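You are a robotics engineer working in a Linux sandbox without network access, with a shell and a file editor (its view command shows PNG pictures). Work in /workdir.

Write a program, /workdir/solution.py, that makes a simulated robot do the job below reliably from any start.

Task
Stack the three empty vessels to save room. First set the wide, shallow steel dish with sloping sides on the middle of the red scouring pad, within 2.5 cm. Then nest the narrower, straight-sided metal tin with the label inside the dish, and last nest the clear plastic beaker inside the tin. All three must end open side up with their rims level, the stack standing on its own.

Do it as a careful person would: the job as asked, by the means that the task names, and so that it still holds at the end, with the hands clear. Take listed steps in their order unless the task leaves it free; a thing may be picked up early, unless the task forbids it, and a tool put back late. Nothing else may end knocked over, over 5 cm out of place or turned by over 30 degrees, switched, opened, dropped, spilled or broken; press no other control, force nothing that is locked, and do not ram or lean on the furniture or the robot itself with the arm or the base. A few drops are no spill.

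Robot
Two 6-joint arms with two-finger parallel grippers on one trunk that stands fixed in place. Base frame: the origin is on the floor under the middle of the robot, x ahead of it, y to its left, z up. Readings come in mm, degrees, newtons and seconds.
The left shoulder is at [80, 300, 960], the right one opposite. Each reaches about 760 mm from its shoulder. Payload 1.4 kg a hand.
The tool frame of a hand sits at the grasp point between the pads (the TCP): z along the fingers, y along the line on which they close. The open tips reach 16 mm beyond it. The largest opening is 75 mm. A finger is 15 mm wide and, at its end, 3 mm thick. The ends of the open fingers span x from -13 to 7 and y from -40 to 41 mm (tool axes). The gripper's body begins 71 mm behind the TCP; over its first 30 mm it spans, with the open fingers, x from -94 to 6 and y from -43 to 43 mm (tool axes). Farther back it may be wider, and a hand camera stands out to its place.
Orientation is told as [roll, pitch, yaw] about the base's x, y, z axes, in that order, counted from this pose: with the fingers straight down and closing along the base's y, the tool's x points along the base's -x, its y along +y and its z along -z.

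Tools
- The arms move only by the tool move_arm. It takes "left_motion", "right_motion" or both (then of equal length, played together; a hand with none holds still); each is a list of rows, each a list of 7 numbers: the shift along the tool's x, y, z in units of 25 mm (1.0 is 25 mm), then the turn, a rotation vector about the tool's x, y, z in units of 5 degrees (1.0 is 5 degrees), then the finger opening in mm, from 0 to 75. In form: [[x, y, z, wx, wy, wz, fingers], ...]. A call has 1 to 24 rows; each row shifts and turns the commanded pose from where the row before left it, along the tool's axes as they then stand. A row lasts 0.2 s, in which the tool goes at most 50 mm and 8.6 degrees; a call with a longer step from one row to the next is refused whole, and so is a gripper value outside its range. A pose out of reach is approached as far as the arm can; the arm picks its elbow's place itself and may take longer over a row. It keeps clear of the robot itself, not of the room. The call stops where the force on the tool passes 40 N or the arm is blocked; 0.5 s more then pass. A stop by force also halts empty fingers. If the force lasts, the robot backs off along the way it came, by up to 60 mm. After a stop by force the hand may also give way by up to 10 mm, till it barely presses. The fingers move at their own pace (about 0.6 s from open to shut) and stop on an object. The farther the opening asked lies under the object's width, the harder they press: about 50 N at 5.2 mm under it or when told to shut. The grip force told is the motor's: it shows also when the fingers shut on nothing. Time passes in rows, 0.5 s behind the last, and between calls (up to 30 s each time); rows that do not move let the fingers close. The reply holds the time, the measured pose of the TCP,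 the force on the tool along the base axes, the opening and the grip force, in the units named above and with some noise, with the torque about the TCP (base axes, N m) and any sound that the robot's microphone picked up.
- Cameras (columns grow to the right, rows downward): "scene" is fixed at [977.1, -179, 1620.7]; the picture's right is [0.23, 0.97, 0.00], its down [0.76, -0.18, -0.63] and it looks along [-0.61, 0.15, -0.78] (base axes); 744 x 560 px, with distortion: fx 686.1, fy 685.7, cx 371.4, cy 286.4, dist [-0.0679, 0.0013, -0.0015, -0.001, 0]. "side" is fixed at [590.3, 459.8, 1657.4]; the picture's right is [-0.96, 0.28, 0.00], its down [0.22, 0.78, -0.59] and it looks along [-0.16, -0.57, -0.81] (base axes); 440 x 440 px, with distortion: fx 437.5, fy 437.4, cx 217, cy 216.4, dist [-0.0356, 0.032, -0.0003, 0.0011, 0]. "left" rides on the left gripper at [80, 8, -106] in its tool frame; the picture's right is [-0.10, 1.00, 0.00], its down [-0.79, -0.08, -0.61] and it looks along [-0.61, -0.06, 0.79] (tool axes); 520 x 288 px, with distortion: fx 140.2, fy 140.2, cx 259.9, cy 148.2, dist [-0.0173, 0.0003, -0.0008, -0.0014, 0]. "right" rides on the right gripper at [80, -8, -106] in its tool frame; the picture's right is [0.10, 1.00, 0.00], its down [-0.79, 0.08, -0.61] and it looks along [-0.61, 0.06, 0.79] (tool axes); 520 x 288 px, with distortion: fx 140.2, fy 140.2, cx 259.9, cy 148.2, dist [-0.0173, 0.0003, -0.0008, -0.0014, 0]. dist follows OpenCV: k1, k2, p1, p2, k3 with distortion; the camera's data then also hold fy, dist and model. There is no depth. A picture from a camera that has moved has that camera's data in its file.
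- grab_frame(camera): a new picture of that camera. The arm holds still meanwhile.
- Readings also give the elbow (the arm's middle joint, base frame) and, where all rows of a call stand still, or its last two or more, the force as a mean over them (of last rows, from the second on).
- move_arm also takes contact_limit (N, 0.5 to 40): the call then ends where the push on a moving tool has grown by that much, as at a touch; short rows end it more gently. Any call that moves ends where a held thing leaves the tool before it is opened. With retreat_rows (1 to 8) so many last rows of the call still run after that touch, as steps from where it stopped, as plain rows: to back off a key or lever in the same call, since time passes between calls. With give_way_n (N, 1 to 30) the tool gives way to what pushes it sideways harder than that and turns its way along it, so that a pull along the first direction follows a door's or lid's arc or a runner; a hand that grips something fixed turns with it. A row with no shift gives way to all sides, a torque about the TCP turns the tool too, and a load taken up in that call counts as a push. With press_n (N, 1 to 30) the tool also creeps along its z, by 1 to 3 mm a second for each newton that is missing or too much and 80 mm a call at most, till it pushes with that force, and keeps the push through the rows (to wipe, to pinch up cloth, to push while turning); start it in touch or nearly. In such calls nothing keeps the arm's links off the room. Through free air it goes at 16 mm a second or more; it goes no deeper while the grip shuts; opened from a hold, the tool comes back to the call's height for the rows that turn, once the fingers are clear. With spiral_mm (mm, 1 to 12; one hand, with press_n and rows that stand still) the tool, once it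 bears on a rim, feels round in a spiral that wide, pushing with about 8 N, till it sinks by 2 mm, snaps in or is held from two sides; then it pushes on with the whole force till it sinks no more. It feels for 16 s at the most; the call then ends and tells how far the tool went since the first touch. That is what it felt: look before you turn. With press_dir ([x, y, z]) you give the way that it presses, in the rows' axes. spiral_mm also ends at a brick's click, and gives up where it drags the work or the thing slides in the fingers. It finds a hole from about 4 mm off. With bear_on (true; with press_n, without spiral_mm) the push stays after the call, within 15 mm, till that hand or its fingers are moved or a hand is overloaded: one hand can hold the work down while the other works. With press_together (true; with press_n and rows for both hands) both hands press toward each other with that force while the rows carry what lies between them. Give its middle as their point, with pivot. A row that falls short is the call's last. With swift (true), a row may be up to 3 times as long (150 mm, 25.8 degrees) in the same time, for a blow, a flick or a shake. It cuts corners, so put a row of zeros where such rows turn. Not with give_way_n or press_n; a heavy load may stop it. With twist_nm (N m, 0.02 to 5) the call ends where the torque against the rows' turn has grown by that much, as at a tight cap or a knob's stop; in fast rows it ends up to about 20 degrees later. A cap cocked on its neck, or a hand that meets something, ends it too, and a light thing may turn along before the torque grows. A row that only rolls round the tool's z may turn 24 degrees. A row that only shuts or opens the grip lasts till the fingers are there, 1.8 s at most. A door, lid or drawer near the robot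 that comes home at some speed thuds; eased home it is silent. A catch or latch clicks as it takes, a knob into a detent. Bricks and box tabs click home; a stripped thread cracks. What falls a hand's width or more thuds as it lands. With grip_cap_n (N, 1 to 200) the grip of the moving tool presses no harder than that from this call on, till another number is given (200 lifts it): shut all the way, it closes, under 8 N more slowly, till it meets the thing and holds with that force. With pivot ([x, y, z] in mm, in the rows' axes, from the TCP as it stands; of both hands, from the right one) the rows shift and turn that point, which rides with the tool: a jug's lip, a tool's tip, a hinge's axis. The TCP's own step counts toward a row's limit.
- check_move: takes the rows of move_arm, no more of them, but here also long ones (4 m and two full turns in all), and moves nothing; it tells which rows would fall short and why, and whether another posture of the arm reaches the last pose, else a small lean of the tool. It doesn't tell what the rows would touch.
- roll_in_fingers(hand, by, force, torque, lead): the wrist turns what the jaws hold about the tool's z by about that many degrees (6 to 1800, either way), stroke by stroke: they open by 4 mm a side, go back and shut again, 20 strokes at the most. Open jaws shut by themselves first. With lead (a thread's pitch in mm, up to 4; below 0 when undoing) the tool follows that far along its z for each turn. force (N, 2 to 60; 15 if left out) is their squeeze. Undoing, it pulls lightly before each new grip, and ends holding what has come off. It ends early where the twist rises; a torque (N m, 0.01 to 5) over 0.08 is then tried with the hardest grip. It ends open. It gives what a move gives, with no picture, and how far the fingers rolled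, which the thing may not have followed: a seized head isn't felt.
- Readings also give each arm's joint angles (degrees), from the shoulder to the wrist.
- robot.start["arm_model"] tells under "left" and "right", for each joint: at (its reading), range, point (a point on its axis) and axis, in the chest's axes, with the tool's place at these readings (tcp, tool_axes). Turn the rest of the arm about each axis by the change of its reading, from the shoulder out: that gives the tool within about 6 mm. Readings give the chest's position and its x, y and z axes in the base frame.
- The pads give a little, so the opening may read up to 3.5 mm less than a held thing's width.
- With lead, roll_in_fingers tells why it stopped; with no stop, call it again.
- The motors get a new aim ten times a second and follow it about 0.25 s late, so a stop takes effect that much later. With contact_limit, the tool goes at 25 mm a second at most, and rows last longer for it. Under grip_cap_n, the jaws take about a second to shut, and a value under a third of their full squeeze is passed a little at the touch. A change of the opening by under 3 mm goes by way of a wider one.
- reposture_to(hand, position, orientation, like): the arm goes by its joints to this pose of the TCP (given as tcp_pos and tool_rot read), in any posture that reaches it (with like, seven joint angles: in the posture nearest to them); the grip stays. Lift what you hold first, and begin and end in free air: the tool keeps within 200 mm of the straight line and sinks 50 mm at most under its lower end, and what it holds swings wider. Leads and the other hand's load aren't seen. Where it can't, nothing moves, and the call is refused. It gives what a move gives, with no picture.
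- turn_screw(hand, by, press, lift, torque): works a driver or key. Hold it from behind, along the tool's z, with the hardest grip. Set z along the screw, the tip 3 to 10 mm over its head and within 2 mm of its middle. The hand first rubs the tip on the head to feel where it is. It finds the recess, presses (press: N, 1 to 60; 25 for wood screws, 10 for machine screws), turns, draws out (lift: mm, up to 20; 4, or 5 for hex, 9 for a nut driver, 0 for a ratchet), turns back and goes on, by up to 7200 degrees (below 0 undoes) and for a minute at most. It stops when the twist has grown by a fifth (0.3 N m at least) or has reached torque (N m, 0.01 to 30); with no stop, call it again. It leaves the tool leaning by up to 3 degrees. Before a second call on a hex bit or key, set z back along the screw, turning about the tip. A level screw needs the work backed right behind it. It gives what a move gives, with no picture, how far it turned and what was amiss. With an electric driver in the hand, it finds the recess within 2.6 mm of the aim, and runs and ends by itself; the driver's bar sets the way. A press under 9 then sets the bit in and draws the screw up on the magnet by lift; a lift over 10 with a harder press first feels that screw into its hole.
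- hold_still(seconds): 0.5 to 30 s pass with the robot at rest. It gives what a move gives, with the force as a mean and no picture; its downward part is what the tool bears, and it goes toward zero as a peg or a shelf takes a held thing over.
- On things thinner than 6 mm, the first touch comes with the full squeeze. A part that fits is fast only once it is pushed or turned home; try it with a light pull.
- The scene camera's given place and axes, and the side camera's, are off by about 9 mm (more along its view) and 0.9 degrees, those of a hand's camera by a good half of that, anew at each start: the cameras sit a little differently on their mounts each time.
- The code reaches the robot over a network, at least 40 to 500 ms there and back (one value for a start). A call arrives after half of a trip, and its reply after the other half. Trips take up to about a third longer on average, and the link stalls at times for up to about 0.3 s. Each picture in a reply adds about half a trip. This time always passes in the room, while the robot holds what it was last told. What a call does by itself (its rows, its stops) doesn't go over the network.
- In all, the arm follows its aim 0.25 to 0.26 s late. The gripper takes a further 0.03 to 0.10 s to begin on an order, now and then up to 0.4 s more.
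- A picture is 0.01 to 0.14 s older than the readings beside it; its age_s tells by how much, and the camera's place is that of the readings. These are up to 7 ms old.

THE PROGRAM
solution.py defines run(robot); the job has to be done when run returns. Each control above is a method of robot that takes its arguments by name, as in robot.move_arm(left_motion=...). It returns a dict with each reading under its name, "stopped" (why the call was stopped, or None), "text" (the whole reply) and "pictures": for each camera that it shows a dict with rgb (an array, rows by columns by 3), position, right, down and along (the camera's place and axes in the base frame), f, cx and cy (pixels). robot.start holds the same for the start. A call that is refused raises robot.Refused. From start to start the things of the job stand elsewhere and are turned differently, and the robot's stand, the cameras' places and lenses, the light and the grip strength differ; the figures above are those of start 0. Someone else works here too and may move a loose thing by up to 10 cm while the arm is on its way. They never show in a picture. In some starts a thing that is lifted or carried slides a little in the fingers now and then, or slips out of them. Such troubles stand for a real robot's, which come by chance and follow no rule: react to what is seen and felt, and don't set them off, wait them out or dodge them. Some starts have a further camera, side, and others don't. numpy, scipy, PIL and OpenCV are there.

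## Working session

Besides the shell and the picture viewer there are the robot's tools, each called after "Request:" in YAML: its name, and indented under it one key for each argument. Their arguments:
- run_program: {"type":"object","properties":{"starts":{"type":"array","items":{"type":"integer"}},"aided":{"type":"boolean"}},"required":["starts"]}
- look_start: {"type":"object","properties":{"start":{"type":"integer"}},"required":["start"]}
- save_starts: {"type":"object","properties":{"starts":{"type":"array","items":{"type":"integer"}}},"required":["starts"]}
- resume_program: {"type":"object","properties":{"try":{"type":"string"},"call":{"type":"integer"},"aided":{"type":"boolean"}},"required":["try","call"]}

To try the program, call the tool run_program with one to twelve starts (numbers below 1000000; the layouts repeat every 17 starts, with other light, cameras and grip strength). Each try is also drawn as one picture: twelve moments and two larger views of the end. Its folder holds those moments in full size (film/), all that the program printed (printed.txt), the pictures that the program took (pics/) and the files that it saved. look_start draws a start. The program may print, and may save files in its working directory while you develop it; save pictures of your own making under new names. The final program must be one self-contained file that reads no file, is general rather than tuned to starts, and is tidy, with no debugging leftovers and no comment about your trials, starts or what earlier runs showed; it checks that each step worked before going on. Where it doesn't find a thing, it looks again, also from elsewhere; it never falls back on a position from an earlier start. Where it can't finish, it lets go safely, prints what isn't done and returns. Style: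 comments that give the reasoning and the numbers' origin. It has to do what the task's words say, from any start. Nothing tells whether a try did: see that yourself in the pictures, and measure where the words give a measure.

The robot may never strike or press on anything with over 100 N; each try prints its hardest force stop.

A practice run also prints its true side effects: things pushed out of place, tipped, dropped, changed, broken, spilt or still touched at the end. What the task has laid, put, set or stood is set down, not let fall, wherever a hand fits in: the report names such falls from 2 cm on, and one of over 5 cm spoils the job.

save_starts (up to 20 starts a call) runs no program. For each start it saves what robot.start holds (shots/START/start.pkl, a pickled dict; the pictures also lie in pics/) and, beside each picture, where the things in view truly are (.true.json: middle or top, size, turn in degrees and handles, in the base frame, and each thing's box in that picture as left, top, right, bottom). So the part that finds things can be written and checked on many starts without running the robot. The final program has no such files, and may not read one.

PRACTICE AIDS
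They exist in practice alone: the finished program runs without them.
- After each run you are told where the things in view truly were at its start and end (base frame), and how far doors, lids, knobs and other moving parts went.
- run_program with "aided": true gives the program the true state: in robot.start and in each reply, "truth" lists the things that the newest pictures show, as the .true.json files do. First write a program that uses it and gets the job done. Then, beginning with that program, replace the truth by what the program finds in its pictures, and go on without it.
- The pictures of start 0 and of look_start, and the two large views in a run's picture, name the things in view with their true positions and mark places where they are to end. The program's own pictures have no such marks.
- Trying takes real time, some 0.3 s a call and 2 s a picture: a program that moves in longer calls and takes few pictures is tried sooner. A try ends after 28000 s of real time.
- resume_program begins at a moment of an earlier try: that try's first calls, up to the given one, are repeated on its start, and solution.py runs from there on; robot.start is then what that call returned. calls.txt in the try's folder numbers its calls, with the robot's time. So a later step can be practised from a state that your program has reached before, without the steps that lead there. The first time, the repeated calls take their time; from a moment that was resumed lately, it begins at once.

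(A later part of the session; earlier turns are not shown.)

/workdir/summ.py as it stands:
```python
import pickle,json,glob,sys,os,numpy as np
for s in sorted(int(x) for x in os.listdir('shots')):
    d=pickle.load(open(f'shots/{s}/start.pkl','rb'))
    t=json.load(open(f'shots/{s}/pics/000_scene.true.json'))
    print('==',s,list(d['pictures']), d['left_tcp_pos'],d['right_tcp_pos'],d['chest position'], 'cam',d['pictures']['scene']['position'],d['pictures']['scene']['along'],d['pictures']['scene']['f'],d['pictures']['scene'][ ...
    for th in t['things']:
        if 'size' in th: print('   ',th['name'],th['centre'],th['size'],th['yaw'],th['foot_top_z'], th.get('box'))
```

View /workdir/pics/m0.png

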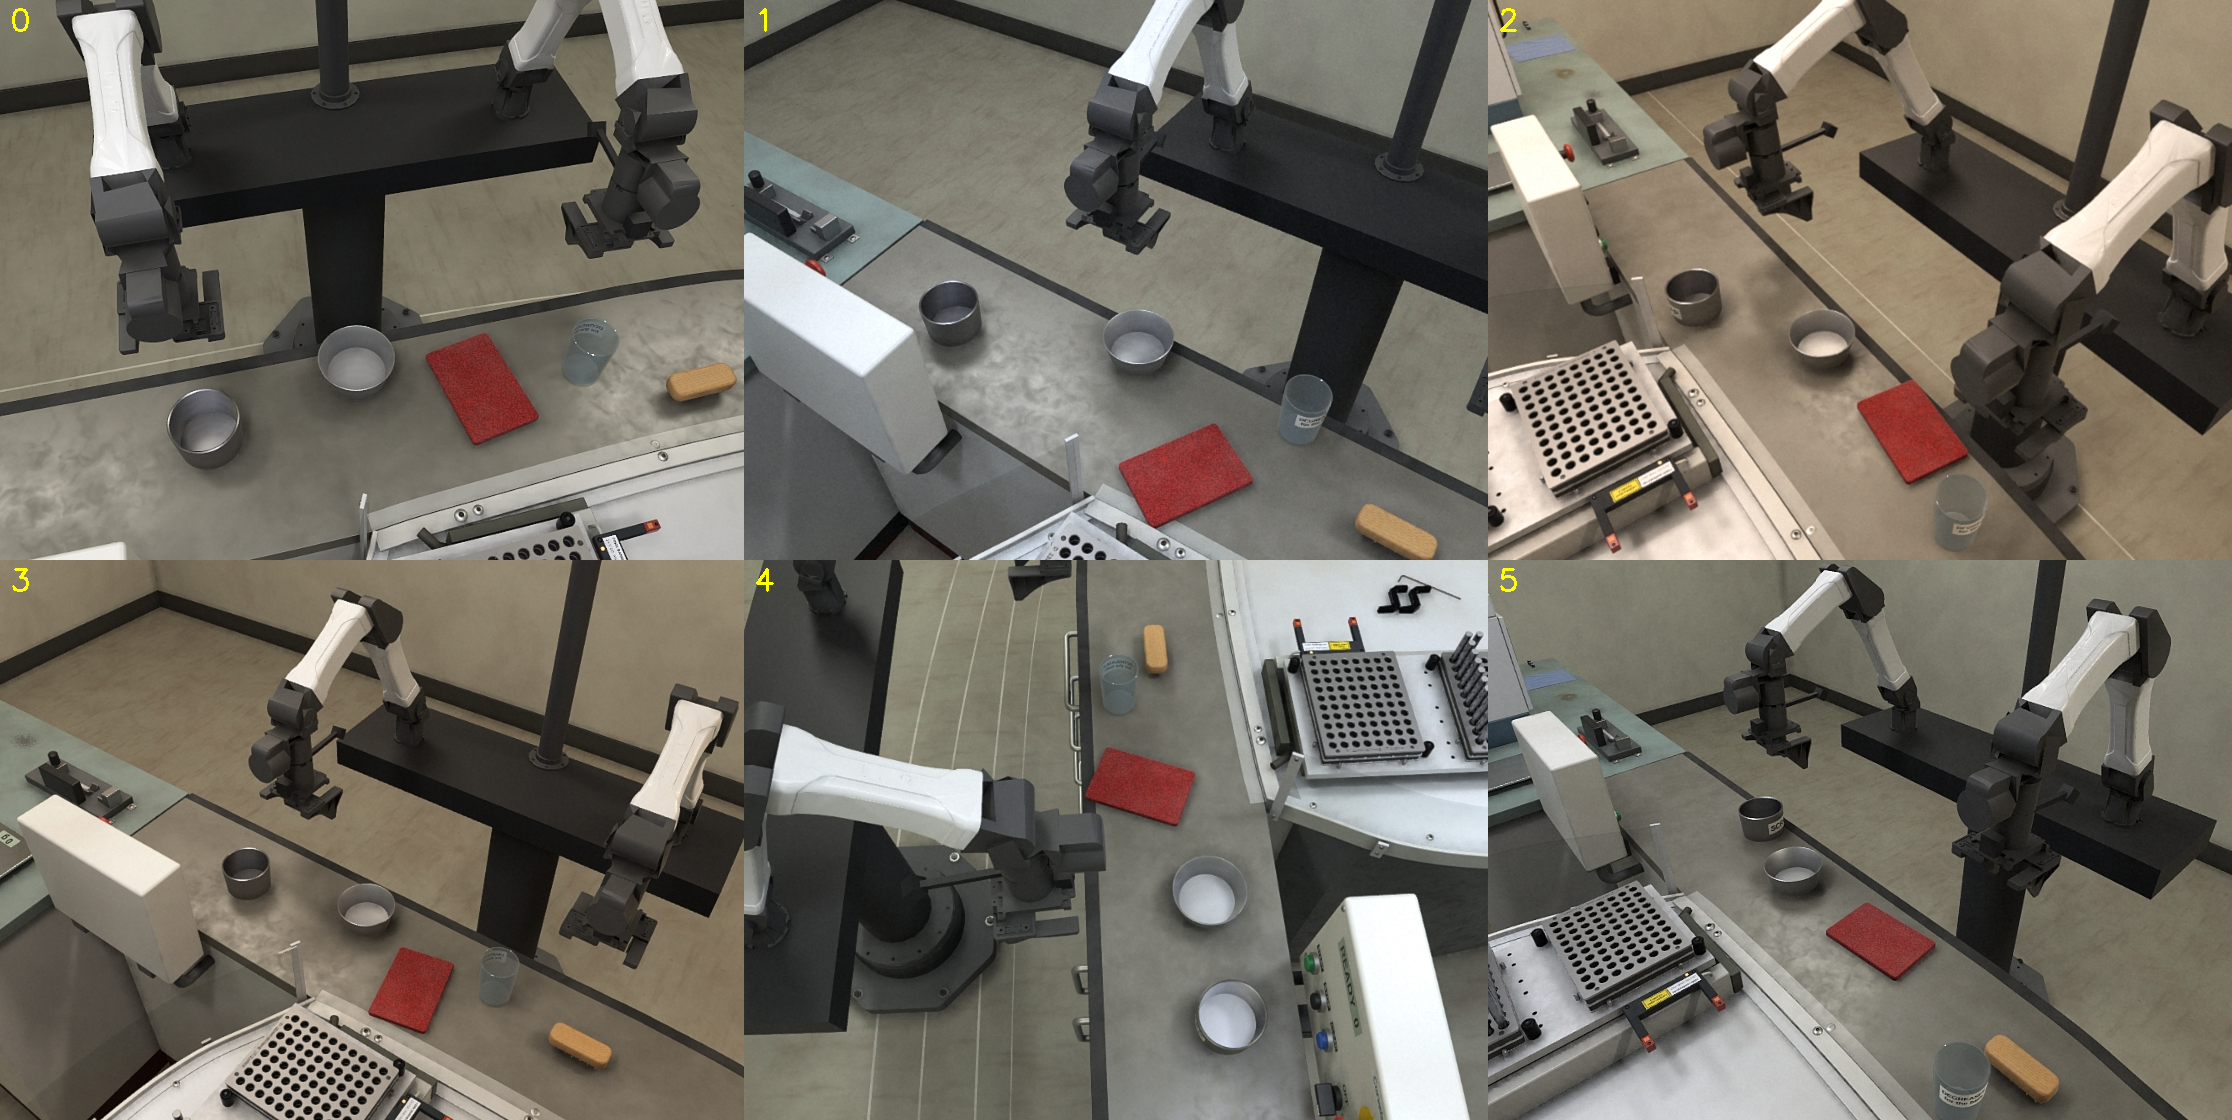

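View /workdir/pics/m1.png

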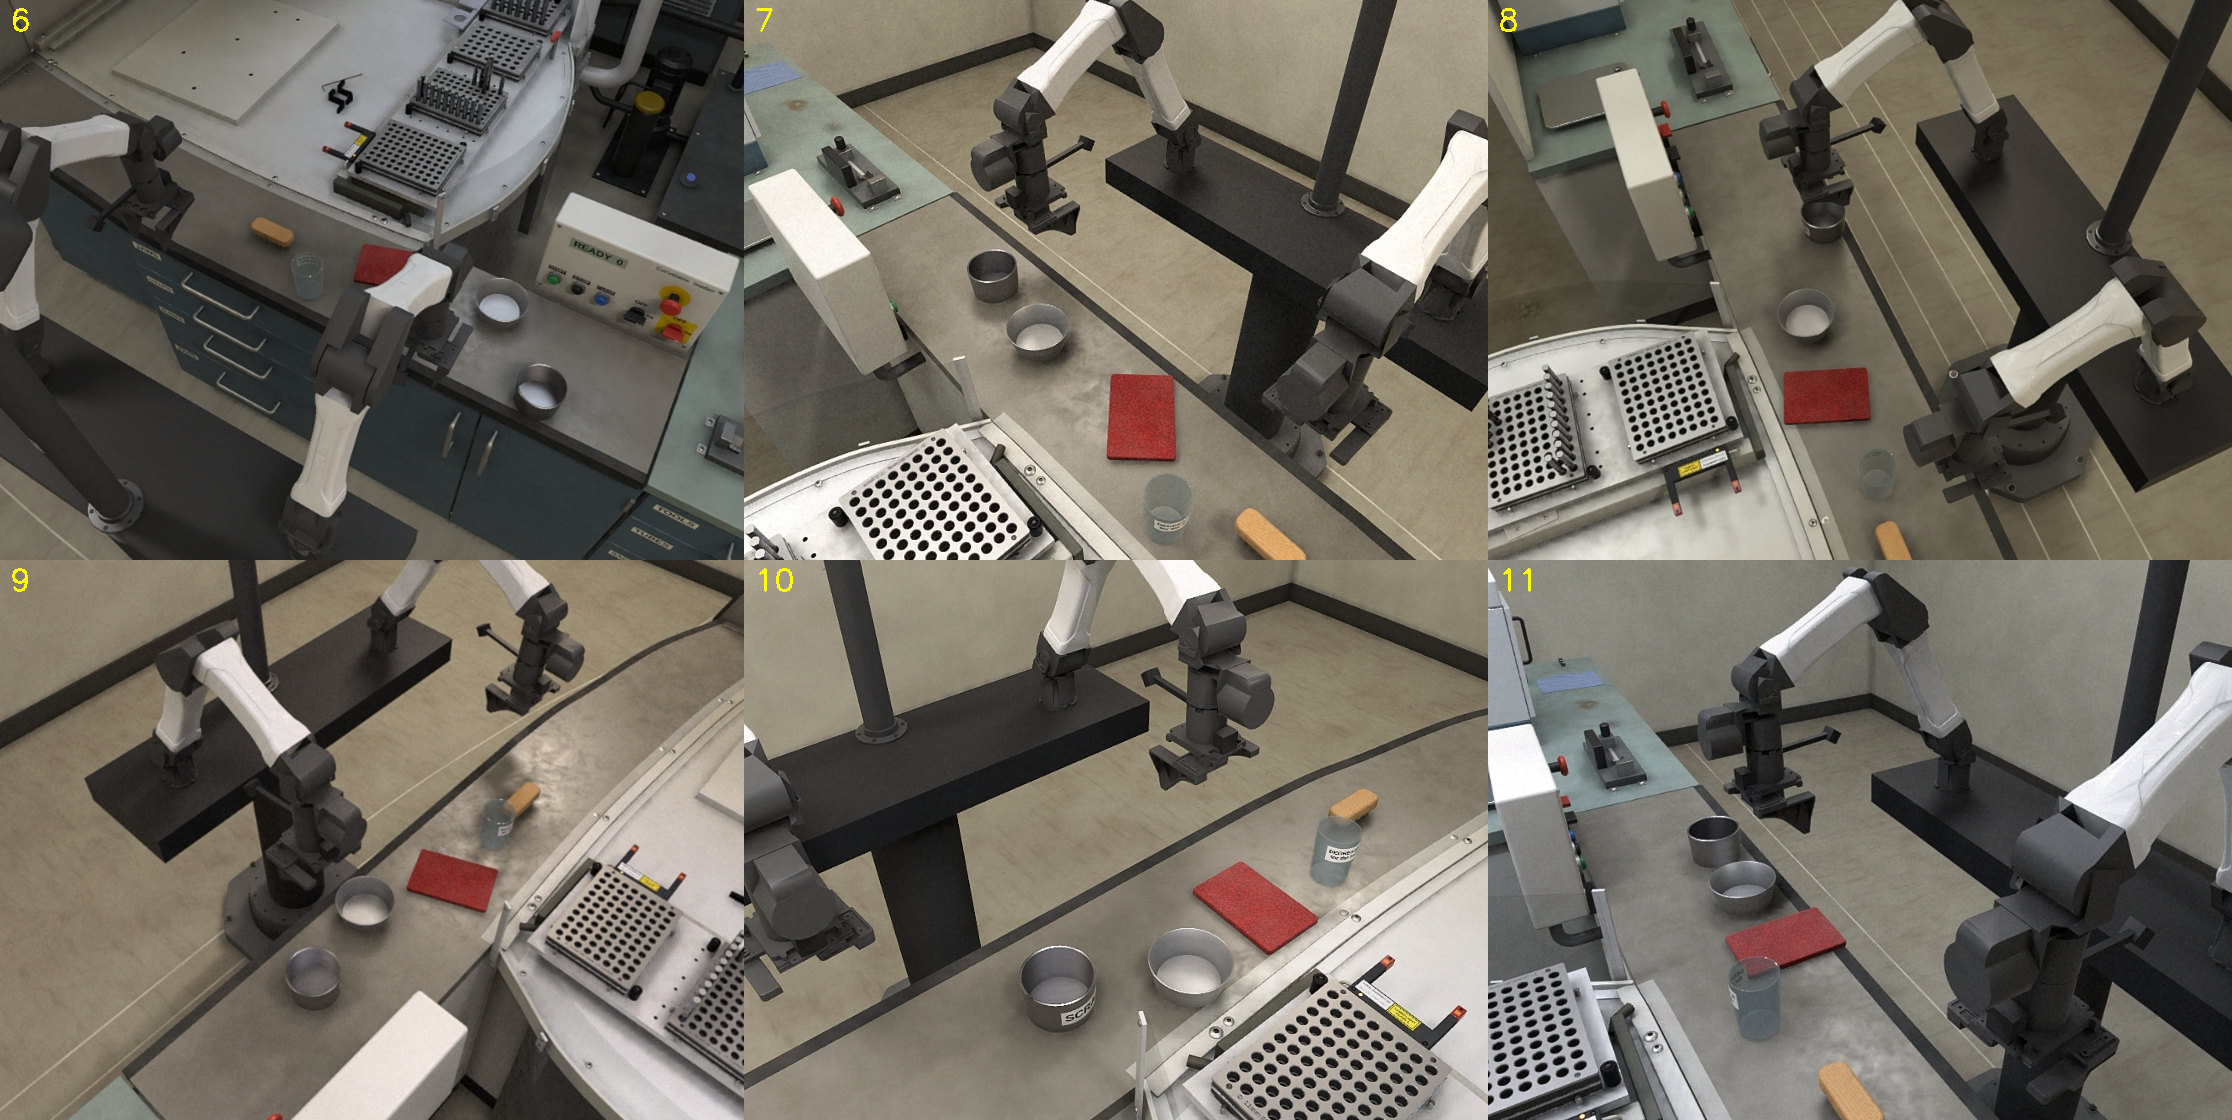

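View /workdir/pics/m2.png

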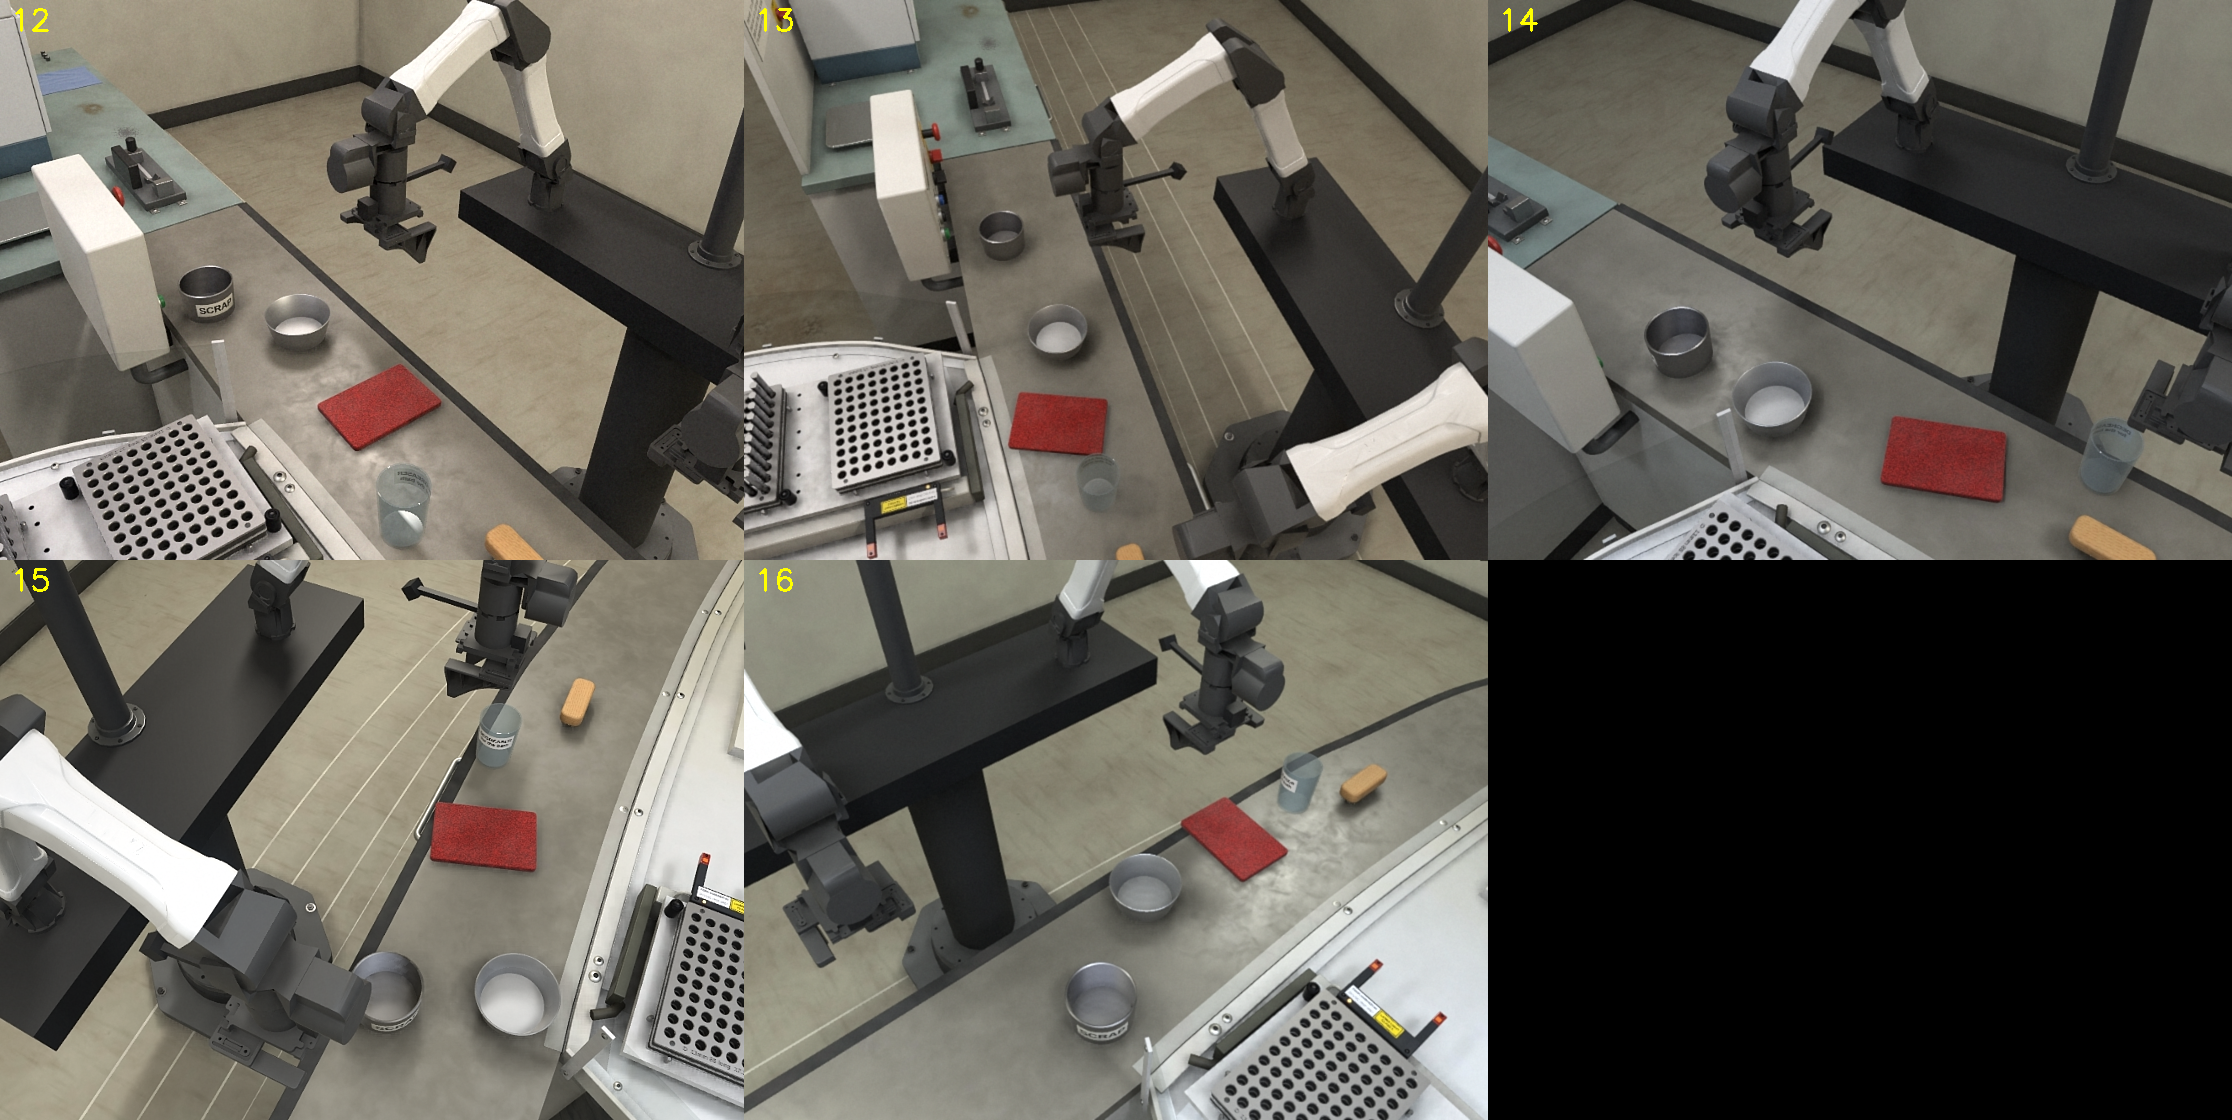

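Request:
save_starts:
  starts: [17,18,19,20,21,22,23,24,25,26,27,28,29,30,31,32,33,1000,5001,77777]

```text
shots/17: start.pkl, pics/000_scene.true.json, pics/000_right.true.json, pics/000_left.true.json, pics/000_side.true.json
shots/18: start.pkl, pics/000_scene.true.json, pics/000_right.true.json, pics/000_left.true.json, pics/000_side.true.json
shots/19: start.pkl, pics/000_scene.true.json, pics/000_right.true.json, pics/000_left.true.json, pics/000_side.true.json
shots/20: start.pkl, pics/000_scene.true.json, pics/000_right.true.json, pics/000_left.true.json, pics/000_side.true.json
shots/21: start.pkl, pics/000_scene.true.json, pics/000_right.true.json, pics/000_left.true.json, pics/000_side.true.json
shots/22: start.pkl, pics/000_scene.true.json, pics/000_right.true.json, pics/000_left.true.json, pics/000_side.true.json
shots/23: start.pkl, pics/000_scene.true.json, pics/000_right.true.json, pics/000_left.true.json, pics/000_side.true.json
shots/24: start.pkl, pics/000_scene.true.json, pics/000_right.true.json, pics/000_left.true.json, pics/000_side.true.json
shots/25: start.pkl, pics/000_scene.true.json, pics/000_right.true.json, pics/000_left.true.json, pics/000_side.true.json
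shots/26: start.pkl, pics/000_scene.true.json, pics/000_right.true.json, pics/000_left.true.json, pics/000_side.true.json
shots/27: start.pkl, pics/000_scene.true.json, pics/000_right.true.json, pics/000_left.true.json, pics/000_side.true.json
shots/28: start.pkl, pics/000_scene.true.json, pics/000_right.true.json, pics/000_left.true.json, pics/000_side.true.json
shots/29: start.pkl, pics/000_scene.true.json, pics/000_right.true.json, pics/000_left.true.json, pics/000_side.true.json
shots/30: start.pkl, pics/000_scene.true.json, pics/000_right.true.json, pics/000_left.true.json, pics/000_side.true.json
shots/31: start.pkl, pics/000_scene.true.json, pics/000_right.true.json, pics/000_left.true.json, pics/000_side.true.json
shots/32: start.pkl, pics/000_scene.true.json, pics/000_right.true.json, pics/000_left.true.json, pics/000_side.true.json
shots/33: start.pkl, pics/000_scene.true.json, pics/000_right.true.json, pics/000_left.true.json, pics/000_side.true.json
shots/1000: start.pkl, pics/000_scene.true.json, pics/000_right.true.json, pics/000_left.true.json, pics/000_side.true.json
shots/5001: start.pkl, pics/000_scene.true.json, pics/000_right.true.json, pics/000_left.true.json, pics/000_side.true.json
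shots/77777: start.pkl, pics/000_scene.true.json, pics/000_right.true.json, pics/000_left.true.json, pics/000_side.true.json
```

```bash
cd /workdir; python3 -c "
import pickle,numpy as np,cv2
def L(s,c): return pickle.load(open(f'shots/{s}/start.pkl','rb'))['pictures'][c]['rgb'][:,:,::-1]
def Z(im,x0,y0,w,h,k): return cv2.resize(im[y0:y0+h,x0:x0+w],None,fx=k,fy=k,interpolation=cv2.INTER_CUBIC)
a=Z(L(11,'scene'),190,150,200,250,4)
b=Z(L(10,'scene'),260,230,375,250,4)
cv2.imwrite('pics/z1.png',np.hstack([a,b]))
cv2.imwrite('pics/z2.png',np.vstack([Z(L(0,'right'),0,0,520,288,2),Z(L(14,'left'),0,0,520,288,2)]))
"
```

```text
(no output)
```

View /workdir/pics/z1.png

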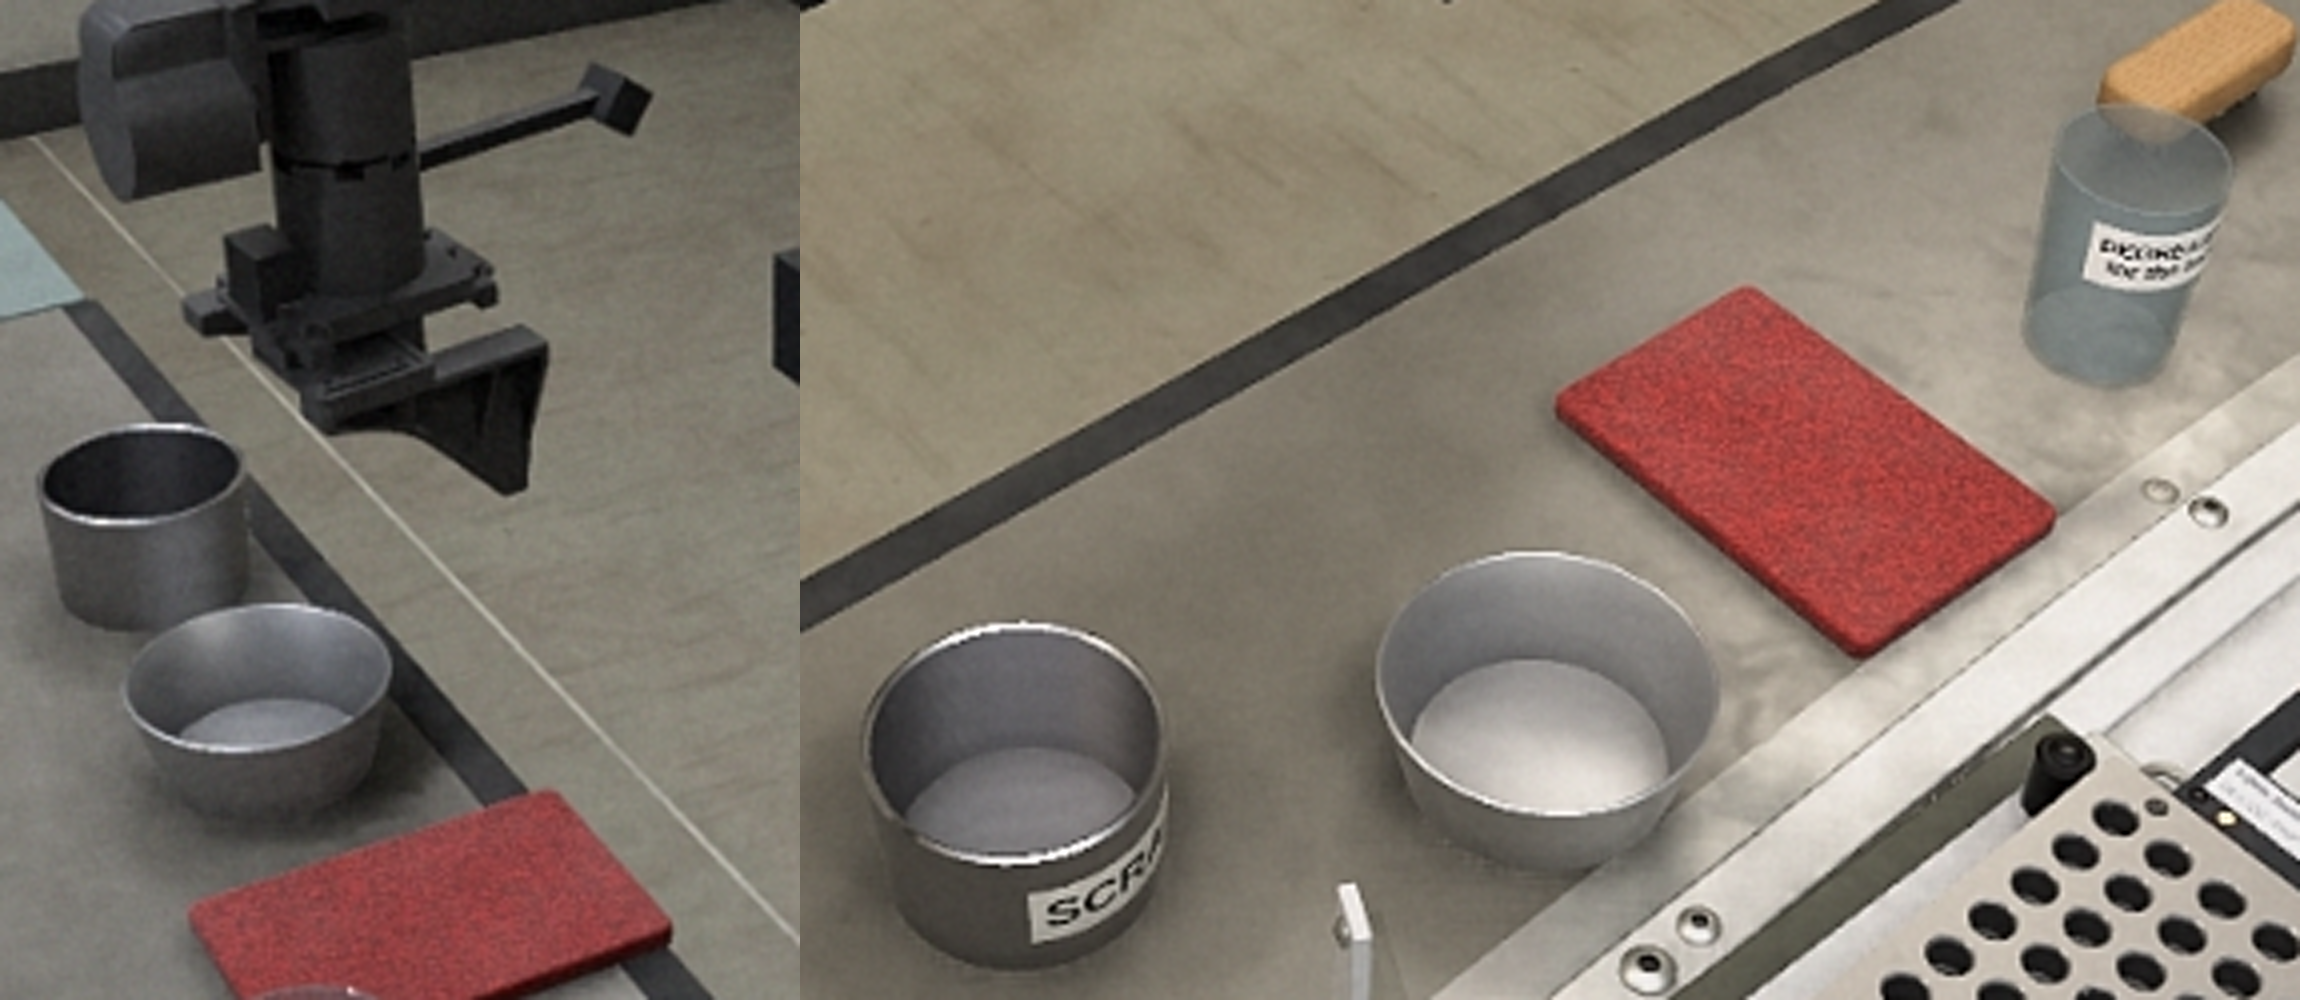

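View /workdir/pics/z2.png

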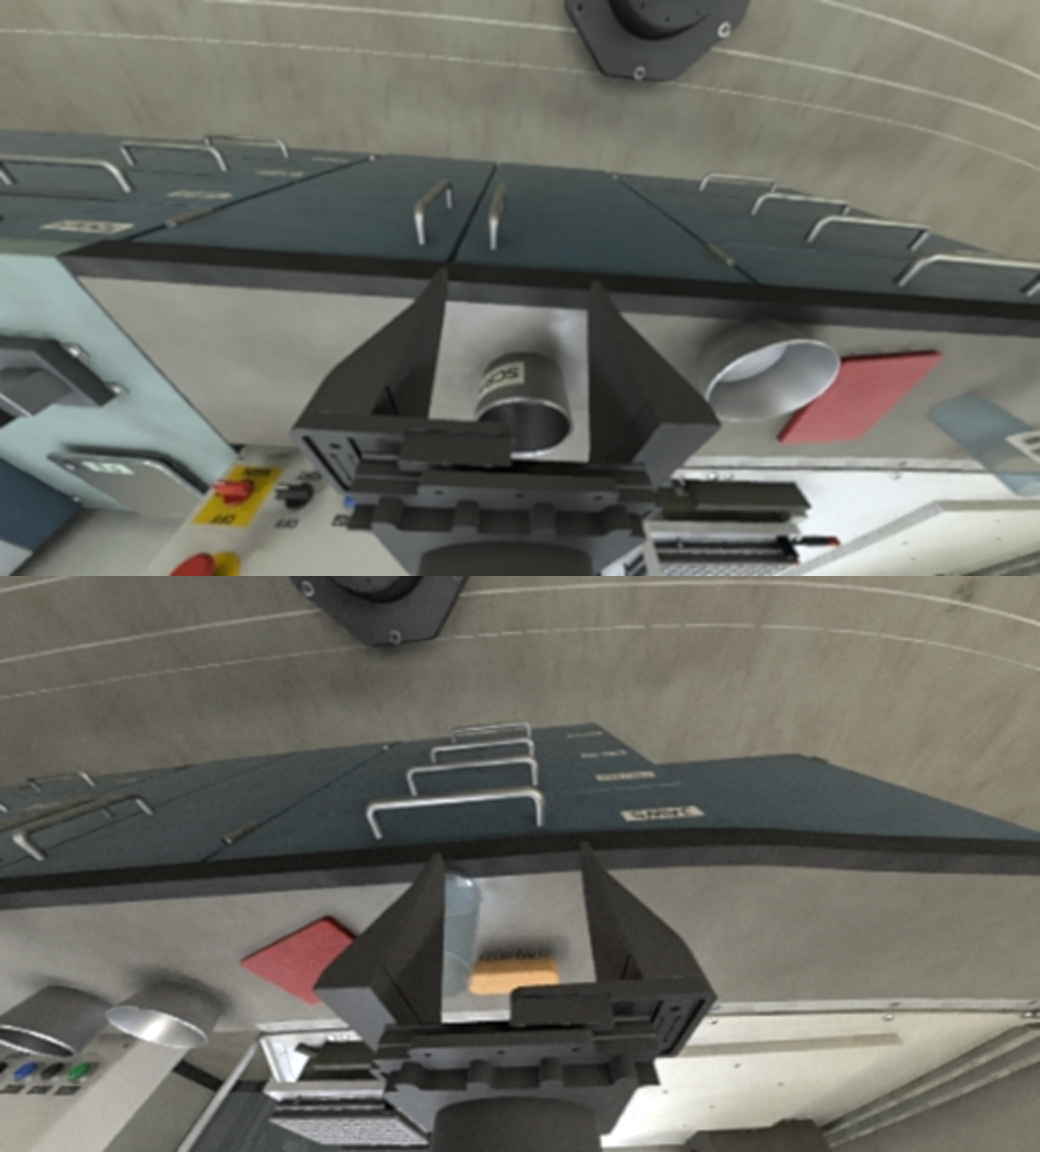

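```bash
cd /workdir; python3 summ.py | grep -A2 -E "== (17|18|19|2[0-9]|3[0-9]|1000|5001|77777) " | grep -v "^--" | cut -c1-200 | grep -v scouring | sed -e 's/\[3[0-9.]*, 3[0-9.]*, 88[0-9.]*\]//' | cut -c1-190 | head -44
python3 -c "
import pickle,numpy as np,cv2,json
for s in range(17):
    d=pickle.load(open(f'shots/{s}/start.pkl','rb'))
    p=d['pictures']['side']
    t=json.load(open(f'shots/{s}/pics/000_scene.true.json'))
    o={x['name']:x['centre'] for x in t['things'] if 'size' not in x}
    print(s,p['position'],p['along'],p['f'],p['rgb'].shape,o.get('green start button'),o.get('jaws drawer'), d['pictures']['left']['dist'],d['pictures']['left']['cx'],d['pictures']['left']['cy'])
"
```

```text
== 17 ['scene', 'right', 'left', 'side'] [396.7, 299.7, 884.9] [399.2, -302.6, 884.5] [0.1, 0.2, 960.0] cam [ 977.7   10.2 1635.8] [-0.6114 -0.0903 -0.7861] 703.5 (560, 744, 3) (288, 520, 3)
    weighing dish [501.0, -82.0, 820.0] [104.0, 101.0, 41.0] 2.0 [800.0, 841.0] [304, 324, 382, 398]
== 18 ['scene', 'right', 'left', 'side'] [399.1, 299.7, 885.4] [397.6, -302.4, 884.6] [0.1, -0.2, 959.9] cam [ 939.8 -748.2 1479.2] [-0.4501  0.5903 -0.6701] 583.8 (560, 744, 3) (288, 520, 3
    weighing dish [543.0, -193.0, 820.0] [104.0, 101.0, 41.0] 171.0 [800.0, 841.0] [346, 279, 412, 336]
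== 19 ['scene', 'right', 'left', 'side'] [399.0, 299.5, 883.9] [397.7, -301.1, 883.3] [-0.1, 0.0, 960.0] cam [ 988.9   32.1 1667.4] [-0.5972 -0.0349 -0.8013] 693.5 (560, 744, 3) (288, 520, 3
    weighing dish [522.0, -25.0, 820.0] [104.0, 101.0, 41.0] -122.0 [800.0, 841.0] [315, 342, 392, 415]
== 20 ['scene', 'right', 'left', 'side'] [396.5, 298.9, 885.5] [397.6, -302.6, 884.6] [-0.0, 0.1, 960.0] cam [1012.6  505.9 1902.8] [-0.4241 -0.5019 -0.7538] 709.7 (560, 744, 3) (288, 520, 3
    weighing dish [529.0, -94.0, 820.0] [104.0, 101.0, 41.0] -177.0 [800.0, 841.0] [317, 323, 374, 376]
== 21 ['scene', 'right', 'left', 'side']  [394.3, -300.5, 884.4] [0.0, 0.1, 960.0] cam [ 936.6  527.1 1505.3] [-0.4199 -0.72   -0.5526] 709.7 (560, 744, 3) (288, 520, 3) 140.2
    weighing dish [667.0, -269.0, 820.0] [104.0, 101.0, 41.0] -26.0 [800.0, 841.0] [232, 320, 301, 380]
== 22 ['scene', 'right', 'left', 'side'] [394.0, 299.2, 888.4] [397.8, -303.1, 884.1] [-0.1, 0.0, 959.9] cam [ 647.8  657.9 1665.9] [-0.1455 -0.5626 -0.8138] 466.3 (560, 744, 3) (288, 520, 3
    weighing dish [602.0, -21.0, 820.0] [104.0, 101.0, 41.0] -80.0 [800.0, 841.0] [295, 244, 340, 287]
== 23 ['scene', 'right', 'left', 'side']  [397.3, -301.2, 884.7] [0.2, -0.1, 959.9] cam [1061.4  -94.2 1688.4] [-0.6166 -0.1792 -0.7666] 701.8 (560, 744, 3) (288, 520, 3) 140.2
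    weighing dish [648.0, -365.0, 820.0] [104.0, 101.0, 41.0] 55.0 [800.0, 841.0] [223, 379, 300, 452]
== 24 ['scene', 'right', 'left', 'side'] [398.1, 299.8, 885.6] [399.6, -299.4, 884.6] [-0.1, -0.1, 959.9] cam [1050.8  418.9 1377.1] [-0.6948 -0.5044 -0.5127] 651.8 (560, 744, 3) (288, 520, 
    weighing dish [574.0, -141.0, 820.0] [104.0, 101.0, 41.0] 45.0 [800.0, 841.0] [215, 327, 291, 391]
== 25 ['scene', 'right', 'left', 'side']  [397.0, -303.4, 884.9] [-0.1, -0.1, 960.3] cam [ 577.3  501.8 1590.4] [-0.153  -0.6263 -0.7645] 513.2 (560, 744, 3) (288, 520, 3) 140.2
    weighing dish [550.0, -80.0, 820.0] [104.0, 101.0, 41.0] 170.0 [800.0, 841.0] [280, 293, 337, 346]
== 26 ['scene', 'right', 'left', 'side'] [398.1, 299.9, 885.2] [397.2, -299.7, 884.8] [0.1, 0.0, 959.8] cam [ 762.5 -698.2 1556.9] [-0.3374  0.5359 -0.7739] 619.4 (560, 744, 3) (288, 520, 3)
    weighing dish [518.0, -261.0, 820.0] [104.0, 101.0, 41.0] -10.0 [800.0, 841.0] [354, 304, 428, 375]
== 27 ['scene', 'right', 'left', 'side'] [397.3, 299.6, 885.3] [396.9, -300.6, 884.4] [0.1, 0.2, 959.8] cam [ 828.6  456.7 1660.1] [-0.3634 -0.4311 -0.8259] 558.2 (560, 744, 3) (288, 520, 3)
    weighing dish [651.0, 79.0, 820.0] [104.0, 101.0, 41.0] -117.0 [800.0, 841.0] [280, 348, 343, 410]
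== 28 ['scene', 'right', 'left', 'side'] [396.8, 299.8, 885.4] [398.0, -298.5, 884.5] [-0.1, -0.1, 960.0] cam [1028.5  115.6 1599.1] [-0.6245 -0.3357 -0.7052] 709.7 (560, 744, 3) (288, 520, 
    weighing dish [523.0, -227.0, 820.0] [104.0, 101.0, 41.0] 27.0 [800.0, 841.0] [283, 328, 359, 399]
== 29 ['scene', 'right', 'left', 'side'] [396.4, 299.4, 885.3] [396.6, -301.3, 884.6] [0.0, -0.1, 959.9] cam [ 768.7  648.1 1452.6] [-0.2997 -0.7866 -0.5398] 640.2 (560, 744, 3) (288, 520, 3
    weighing dish [615.0, -294.0, 820.0] [104.0, 101.0, 41.0] -159.0 [800.0, 841.0] [220, 287, 280, 336]
== 30 ['scene', 'right', 'left', 'side']  [397.3, -301.8, 884.5] [-0.1, -0.1, 960.0] cam [  877.5 -1010.9  1741.1] [-0.2984  0.6552 -0.694 ] 709.7 (560, 744, 3) (288, 520, 3) 140.
    weighing dish [579.0, -160.0, 820.0] [104.0, 101.0, 41.0] 67.0 [800.0, 841.0] [382, 277, 440, 329]
== 31 ['scene', 'right', 'left', 'side']  [398.0, -302.8, 884.4] [0.0, -0.1, 959.9] cam [ 769.6 -669.2 1521.8] [-0.2835  0.614  -0.7366] 591.0 (560, 744, 3) (288, 520, 3) 140.2
    weighing dish [632.0, -162.0, 820.0] [104.0, 101.0, 41.0] -43.0 [800.0, 841.0] [393, 314, 466, 382]
== 32 ['scene', 'right', 'left', 'side']  [393.8, -299.6, 884.3] [0.3, 0.1, 960.0] cam [ 995.3  416.4 1386.7] [-0.6818 -0.5245 -0.51  ] 709.7 (560, 744, 3) (288, 520, 3) 140.2
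    weighing dish [648.0, -130.0, 820.0] [104.0, 101.0, 41.0] -84.0 [800.0, 841.0] [108, 395, 205, 479]
== 33 ['scene', 'right', 'left', 'side']  [396.3, -299.7, 884.5] [0.1, -0.1, 959.9] cam [1176.3 -116.7 1492.7] [-0.7277  0.2282 -0.6469] 686.4 (560, 744, 3) (288, 520, 3) 140.2
    weighing dish [564.0, 63.0, 820.0] [104.0, 101.0, 41.0] 52.0 [800.0, 841.0] [329, 318, 407, 389]
== 1000 ['scene', 'right', 'left', 'side']  [398.2, -299.8, 884.3] [-0.1, 0.0, 960.0] cam [ 615.  -740.3 1484. ] [-0.1001  0.7155 -0.6914] 634.2 (560, 744, 3) (288, 520, 3) 140.2
    weighing dish [632.0, -162.0, 820.0] [104.0, 101.0, 41.0] -43.0 [800.0, 841.0] [402, 300, 478, 371]
== 5001 ['scene', 'right', 'left', 'side']  [397.6, -299.3, 884.4] [0.2, -0.2, 960.1] cam [ 981.5  434.5 1473. ] [-0.5493 -0.5991 -0.5825] 702.1 (560, 744, 3) (288, 520, 3) 140.2
    weighing dish [529.0, -94.0, 820.0] [104.0, 101.0, 41.0] -177.0 [800.0, 841.0] [314, 356, 393, 426]
== 77777 ['scene', 'right', 'left', 'side'] [398.8, 299.6, 884.8] [397.8, -301.2, 883.4] [-0.0, 0.2, 960.0] cam [1185.5  415.2 1877.2] [-0.5685 -0.3493 -0.7449] 709.7 (560, 744, 3) (288, 520
    weighing dish [522.0, -25.0, 820.0] [104.0, 101.0, 41.0] -122.0 [800.0, 841.0] [322, 322, 379, 376]
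0 [ 590.3  459.8 1657.4] [-0.1635 -0.5669 -0.8074] 437.5 (440, 440, 3) [736.0, -385.0, 850.0] [652.0, 235.0, 687.0] [-0.0173  0.0003 -0.0008 -0.0014  0.    ] 259.9 148.2
1 [ 801.3 -674.9 1640.2] [-0.2832  0.4827 -0.8288] 444.7 (440, 440, 3) [786.0, -385.0, 850.0] [702.0, 235.0, 687.0] [-0.0173  0.0003 -0.0008 -0.0014  0.    ] 259.9 148.2
2 [ 571.2 -571.7 1579.7] [-0.1147  0.6164 -0.779 ] 491.0 (440, 440, 3) [736.0, -435.0, 850.0] [652.0, 185.0, 687.0] [-0.0173  0.0003 -0.0008 -0.0014  0.    ] 259.9 148.2
3 [ 581.3 -658.4 1544.6] [-0.1182  0.6239 -0.7725] 501.8 (440, 440, 3) [736.0, -335.0, 850.0] [652.0, 285.0, 687.0] [-0.0173  0.0003 -0.0008 -0.0014  0.    ] 259.9 148.2
4 [ 800.8  489.3 1625. ] [-0.2918 -0.6773 -0.6754] 557.3 (440, 440, 3) [786.0, -385.0, 850.0] [702.0, 235.0, 687.0] [-0.0173  0.0003 -0.0008 -0.0014  0.    ] 259.9 148.2
5 [1253.9 -141.2 1429.4] [-0.8026  0.2733 -0.5303] 362.8 (440, 440, 3) [786.0, -385.0, 850.0] [702.0, 235.0, 687.0] [-0.0173  0.0003 -0.0008 -0.0014  0.    ] 259.9 148.2
6 [1249.7 -321.9 1436.5] [-0.8261  0.1443 -0.5448] 393.7 (440, 440, 3) [736.0, -435.0, 850.0] [652.0, 185.0, 687.0] [-0.0173  0.0003 -0.0008 -0.0014  0.    ] 259.9 148.2
7 [1026.4 -228.1 1570.3] [-0.6347  0.2114 -0.7433] 434.0 (440, 440, 3) [736.0, -335.0, 850.0] [652.0, 285.0, 687.0] [-0.0173  0.0003 -0.0008 -0.0014  0.    ] 259.9 148.2
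8 [1000.  -284.4 1487.9] [-0.6875  0.2993 -0.6617] 443.3 (440, 440, 3) [686.0, -385.0, 850.0] [602.0, 235.0, 687.0] [-0.0173  0.0003 -0.0008 -0.0014  0.    ] 259.9 148.2
9 [ 976.   277.2 1613.5] [-0.5198 -0.5069 -0.6877] 567.0 (440, 440, 3) [736.0, -435.0, 850.0] [652.0, 185.0, 687.0] [-0.0173  0.0003 -0.0008 -0.0014  0.    ] 259.9 148.2
10 [ 705.9  721.2 1463. ] [-0.1746 -0.7476 -0.6408] 444.7 (440, 440, 3) [736.0, -335.0, 850.0] [652.0, 285.0, 687.0] [-0.0173  0.0003 -0.0008 -0.0014  0.    ] 259.9 148.2
11 [1458.5  269.4 1569.8] [-0.8324 -0.2795 -0.4786] 546.4 (440, 440, 3) [736.0, -385.0, 850.0] [652.0, 235.0, 687.0] [-0.0173  0.0003 -0.0008 -0.0014  0.    ] 259.9 148.2
12 [ 838.1 -599.3 1679.5] [-0.2713  0.4212 -0.8654] 454.3 (440, 440, 3) [786.0, -435.0, 850.0] [702.0, 185.0, 687.0] [-0.0173  0.0003 -0.0008 -0.0014  0.    ] 259.9 148.2
13 [ 896.4 -771.  1958.2] [-0.3001  0.4468 -0.8428] 567.0 (440, 440, 3) [736.0, -435.0, 850.0] [652.0, 185.0, 687.0] [-0.0173  0.0003 -0.0008 -0.0014  0.    ] 259.9 148.2
14 [ 220.  -454.7 1687.3] [ 0.3468  0.3917 -0.8523] 453.4 (440, 440, 3) [736.0, -385.0, 850.0] [652.0, 235.0, 687.0] [-0.0173  0.0003 -0.0008 -0.0014  0.    ] 259.9 148.2
15 [1049.5  476.3 1833.3] [-0.5169 -0.4572 -0.7237] 567.0 (440, 440, 3) [736.0, -435.0, 850.0] [652.0, 185.0, 687.0] [-0.0173  0.0003 -0.0008 -0.0014  0.    ] 259.9 148.2
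16 [ 344.2 -509.  1580.1] [ 0.2308  0.6686 -0.7069] 548.2 (440, 440, 3) [786.0, -385.0, 850.0] [702.0, 235.0, 687.0] [-0.0173  0.0003 -0.0008 -0.0014  0.    ] 259.9 148.2
```

```bash
cd /workdir; cat > lib.py <<'E'
import pickle,json,numpy as np,cv2
def load(s): return pickle.load(open(f'/workdir/shots/{s}/start.pkl','rb'))
def truth(s): return {x['name']:x for x in json.load(open(f'/workdir/shots/{s}/pics/000_scene.true.json'))['things']}
def project(p,P):
    R=np.array([p['right'],p['down'],p['along']]); Q=(np.asarray(P,float)-p['position'])@R.T
    x=Q[...,0]/Q[...,2];y=Q[...,1]/Q[...,2];k1,k2,p1,p2,k3=p['dist'];r=x*x+y*y;g=1+r*(k1+r*(k2+r*k3))
    return np.stack([p['f']*(x*g+2*p1*x*y+p2*(r+2*x*x))+p['cx'],p['fy']*(y*g+p1*(r+2*y*y)+2*p2*x*y)+p['cy']],-1)
def ray(p,uv):
    K=np.array([[p['f'],0,p['cx']],[0,p['fy'],p['cy']],[0,0,1]])
    xy=cv2.undistortPoints(np.array(uv,float).reshape(-1,1,2),K,np.array(p['dist'],float)).reshape(-1,2)
    d=np.c_[xy,np.ones(len(xy))]@np.array([p['right'],p['down'],p['along']]);return d/np.linalg.norm(d,axis=1,keepdims=True)
def ortho(p,z=800,x0=300,x1=900,y0=-750,y1=650,res=1):
    X,Y=np.meshgrid(np.arange(x1,x0,-res),np.arange(y1,y0,-res),indexing='ij')
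    uv=project(p,np.stack([X,Y,X*0+z],-1)).astype(np.float32)
    return cv2.remap(p['rgb'],uv[...,0],uv[...,1],cv2.INTER_CUBIC)
E
python3 -c "
from lib import *
def tri(obs):
    A=np.zeros((3,3));b=np.zeros(3)
    for s,uv in obs:
        p=load(s)['pictures']['scene'];t=truth(s)
        off=np.array(t['jaws drawer']['centre'])-[652,235,687]
        d=ray(p,uv)[0];M=np.eye(3)-np.outer(d,d);A+=M;b+=M@(p['position']-off)
    return np.linalg.solve(A,b).round()
print('post top',tri([(0,(363,495)),(1,(327,437)),(3,(295,383)),(4,(554,195)),(7,(215,358)),(12,(218,342)),(13,(208,302)),(10,(398,454)),(9,(507,343))]))
print('post bot',tri([(1,(333,500)),(12,(231,418)),(13,(222,350)),(4,(532,258)),(9,(497,400))]))
print('console top front left',tri([(4,(601,338)),(12,(140,242)),(6,(562,215)),(13,(180,200)),(1,(172,322))]))
print('console top back left',tri([(4,(669,334)),(12,(98,258)),(6,(574,192)),(3,(135,365)),(9,(418,432))]))
print('console bot front left',tri([(4,(560,380)),(12,(170,355)),(6,(533,280)),(13,(205,275)),(1,(203,435))]))
ims=[ortho(load(s)['pictures']['scene'],res=1.5) for s in (4,8,10,12)]
cv2.imwrite('pics/o.png',np.vstack([np.hstack(ims[:2]),np.hstack(ims[2:])])[:,:,::-1])
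"
```

```text
post top [ 740. -127.  953.]
post bot [ 748. -136.  801.]
console top front left [ 756. -348.  993.]
console top back left [ 818. -355.  986.]
console bot front left [ 760. -335.  786.]
```

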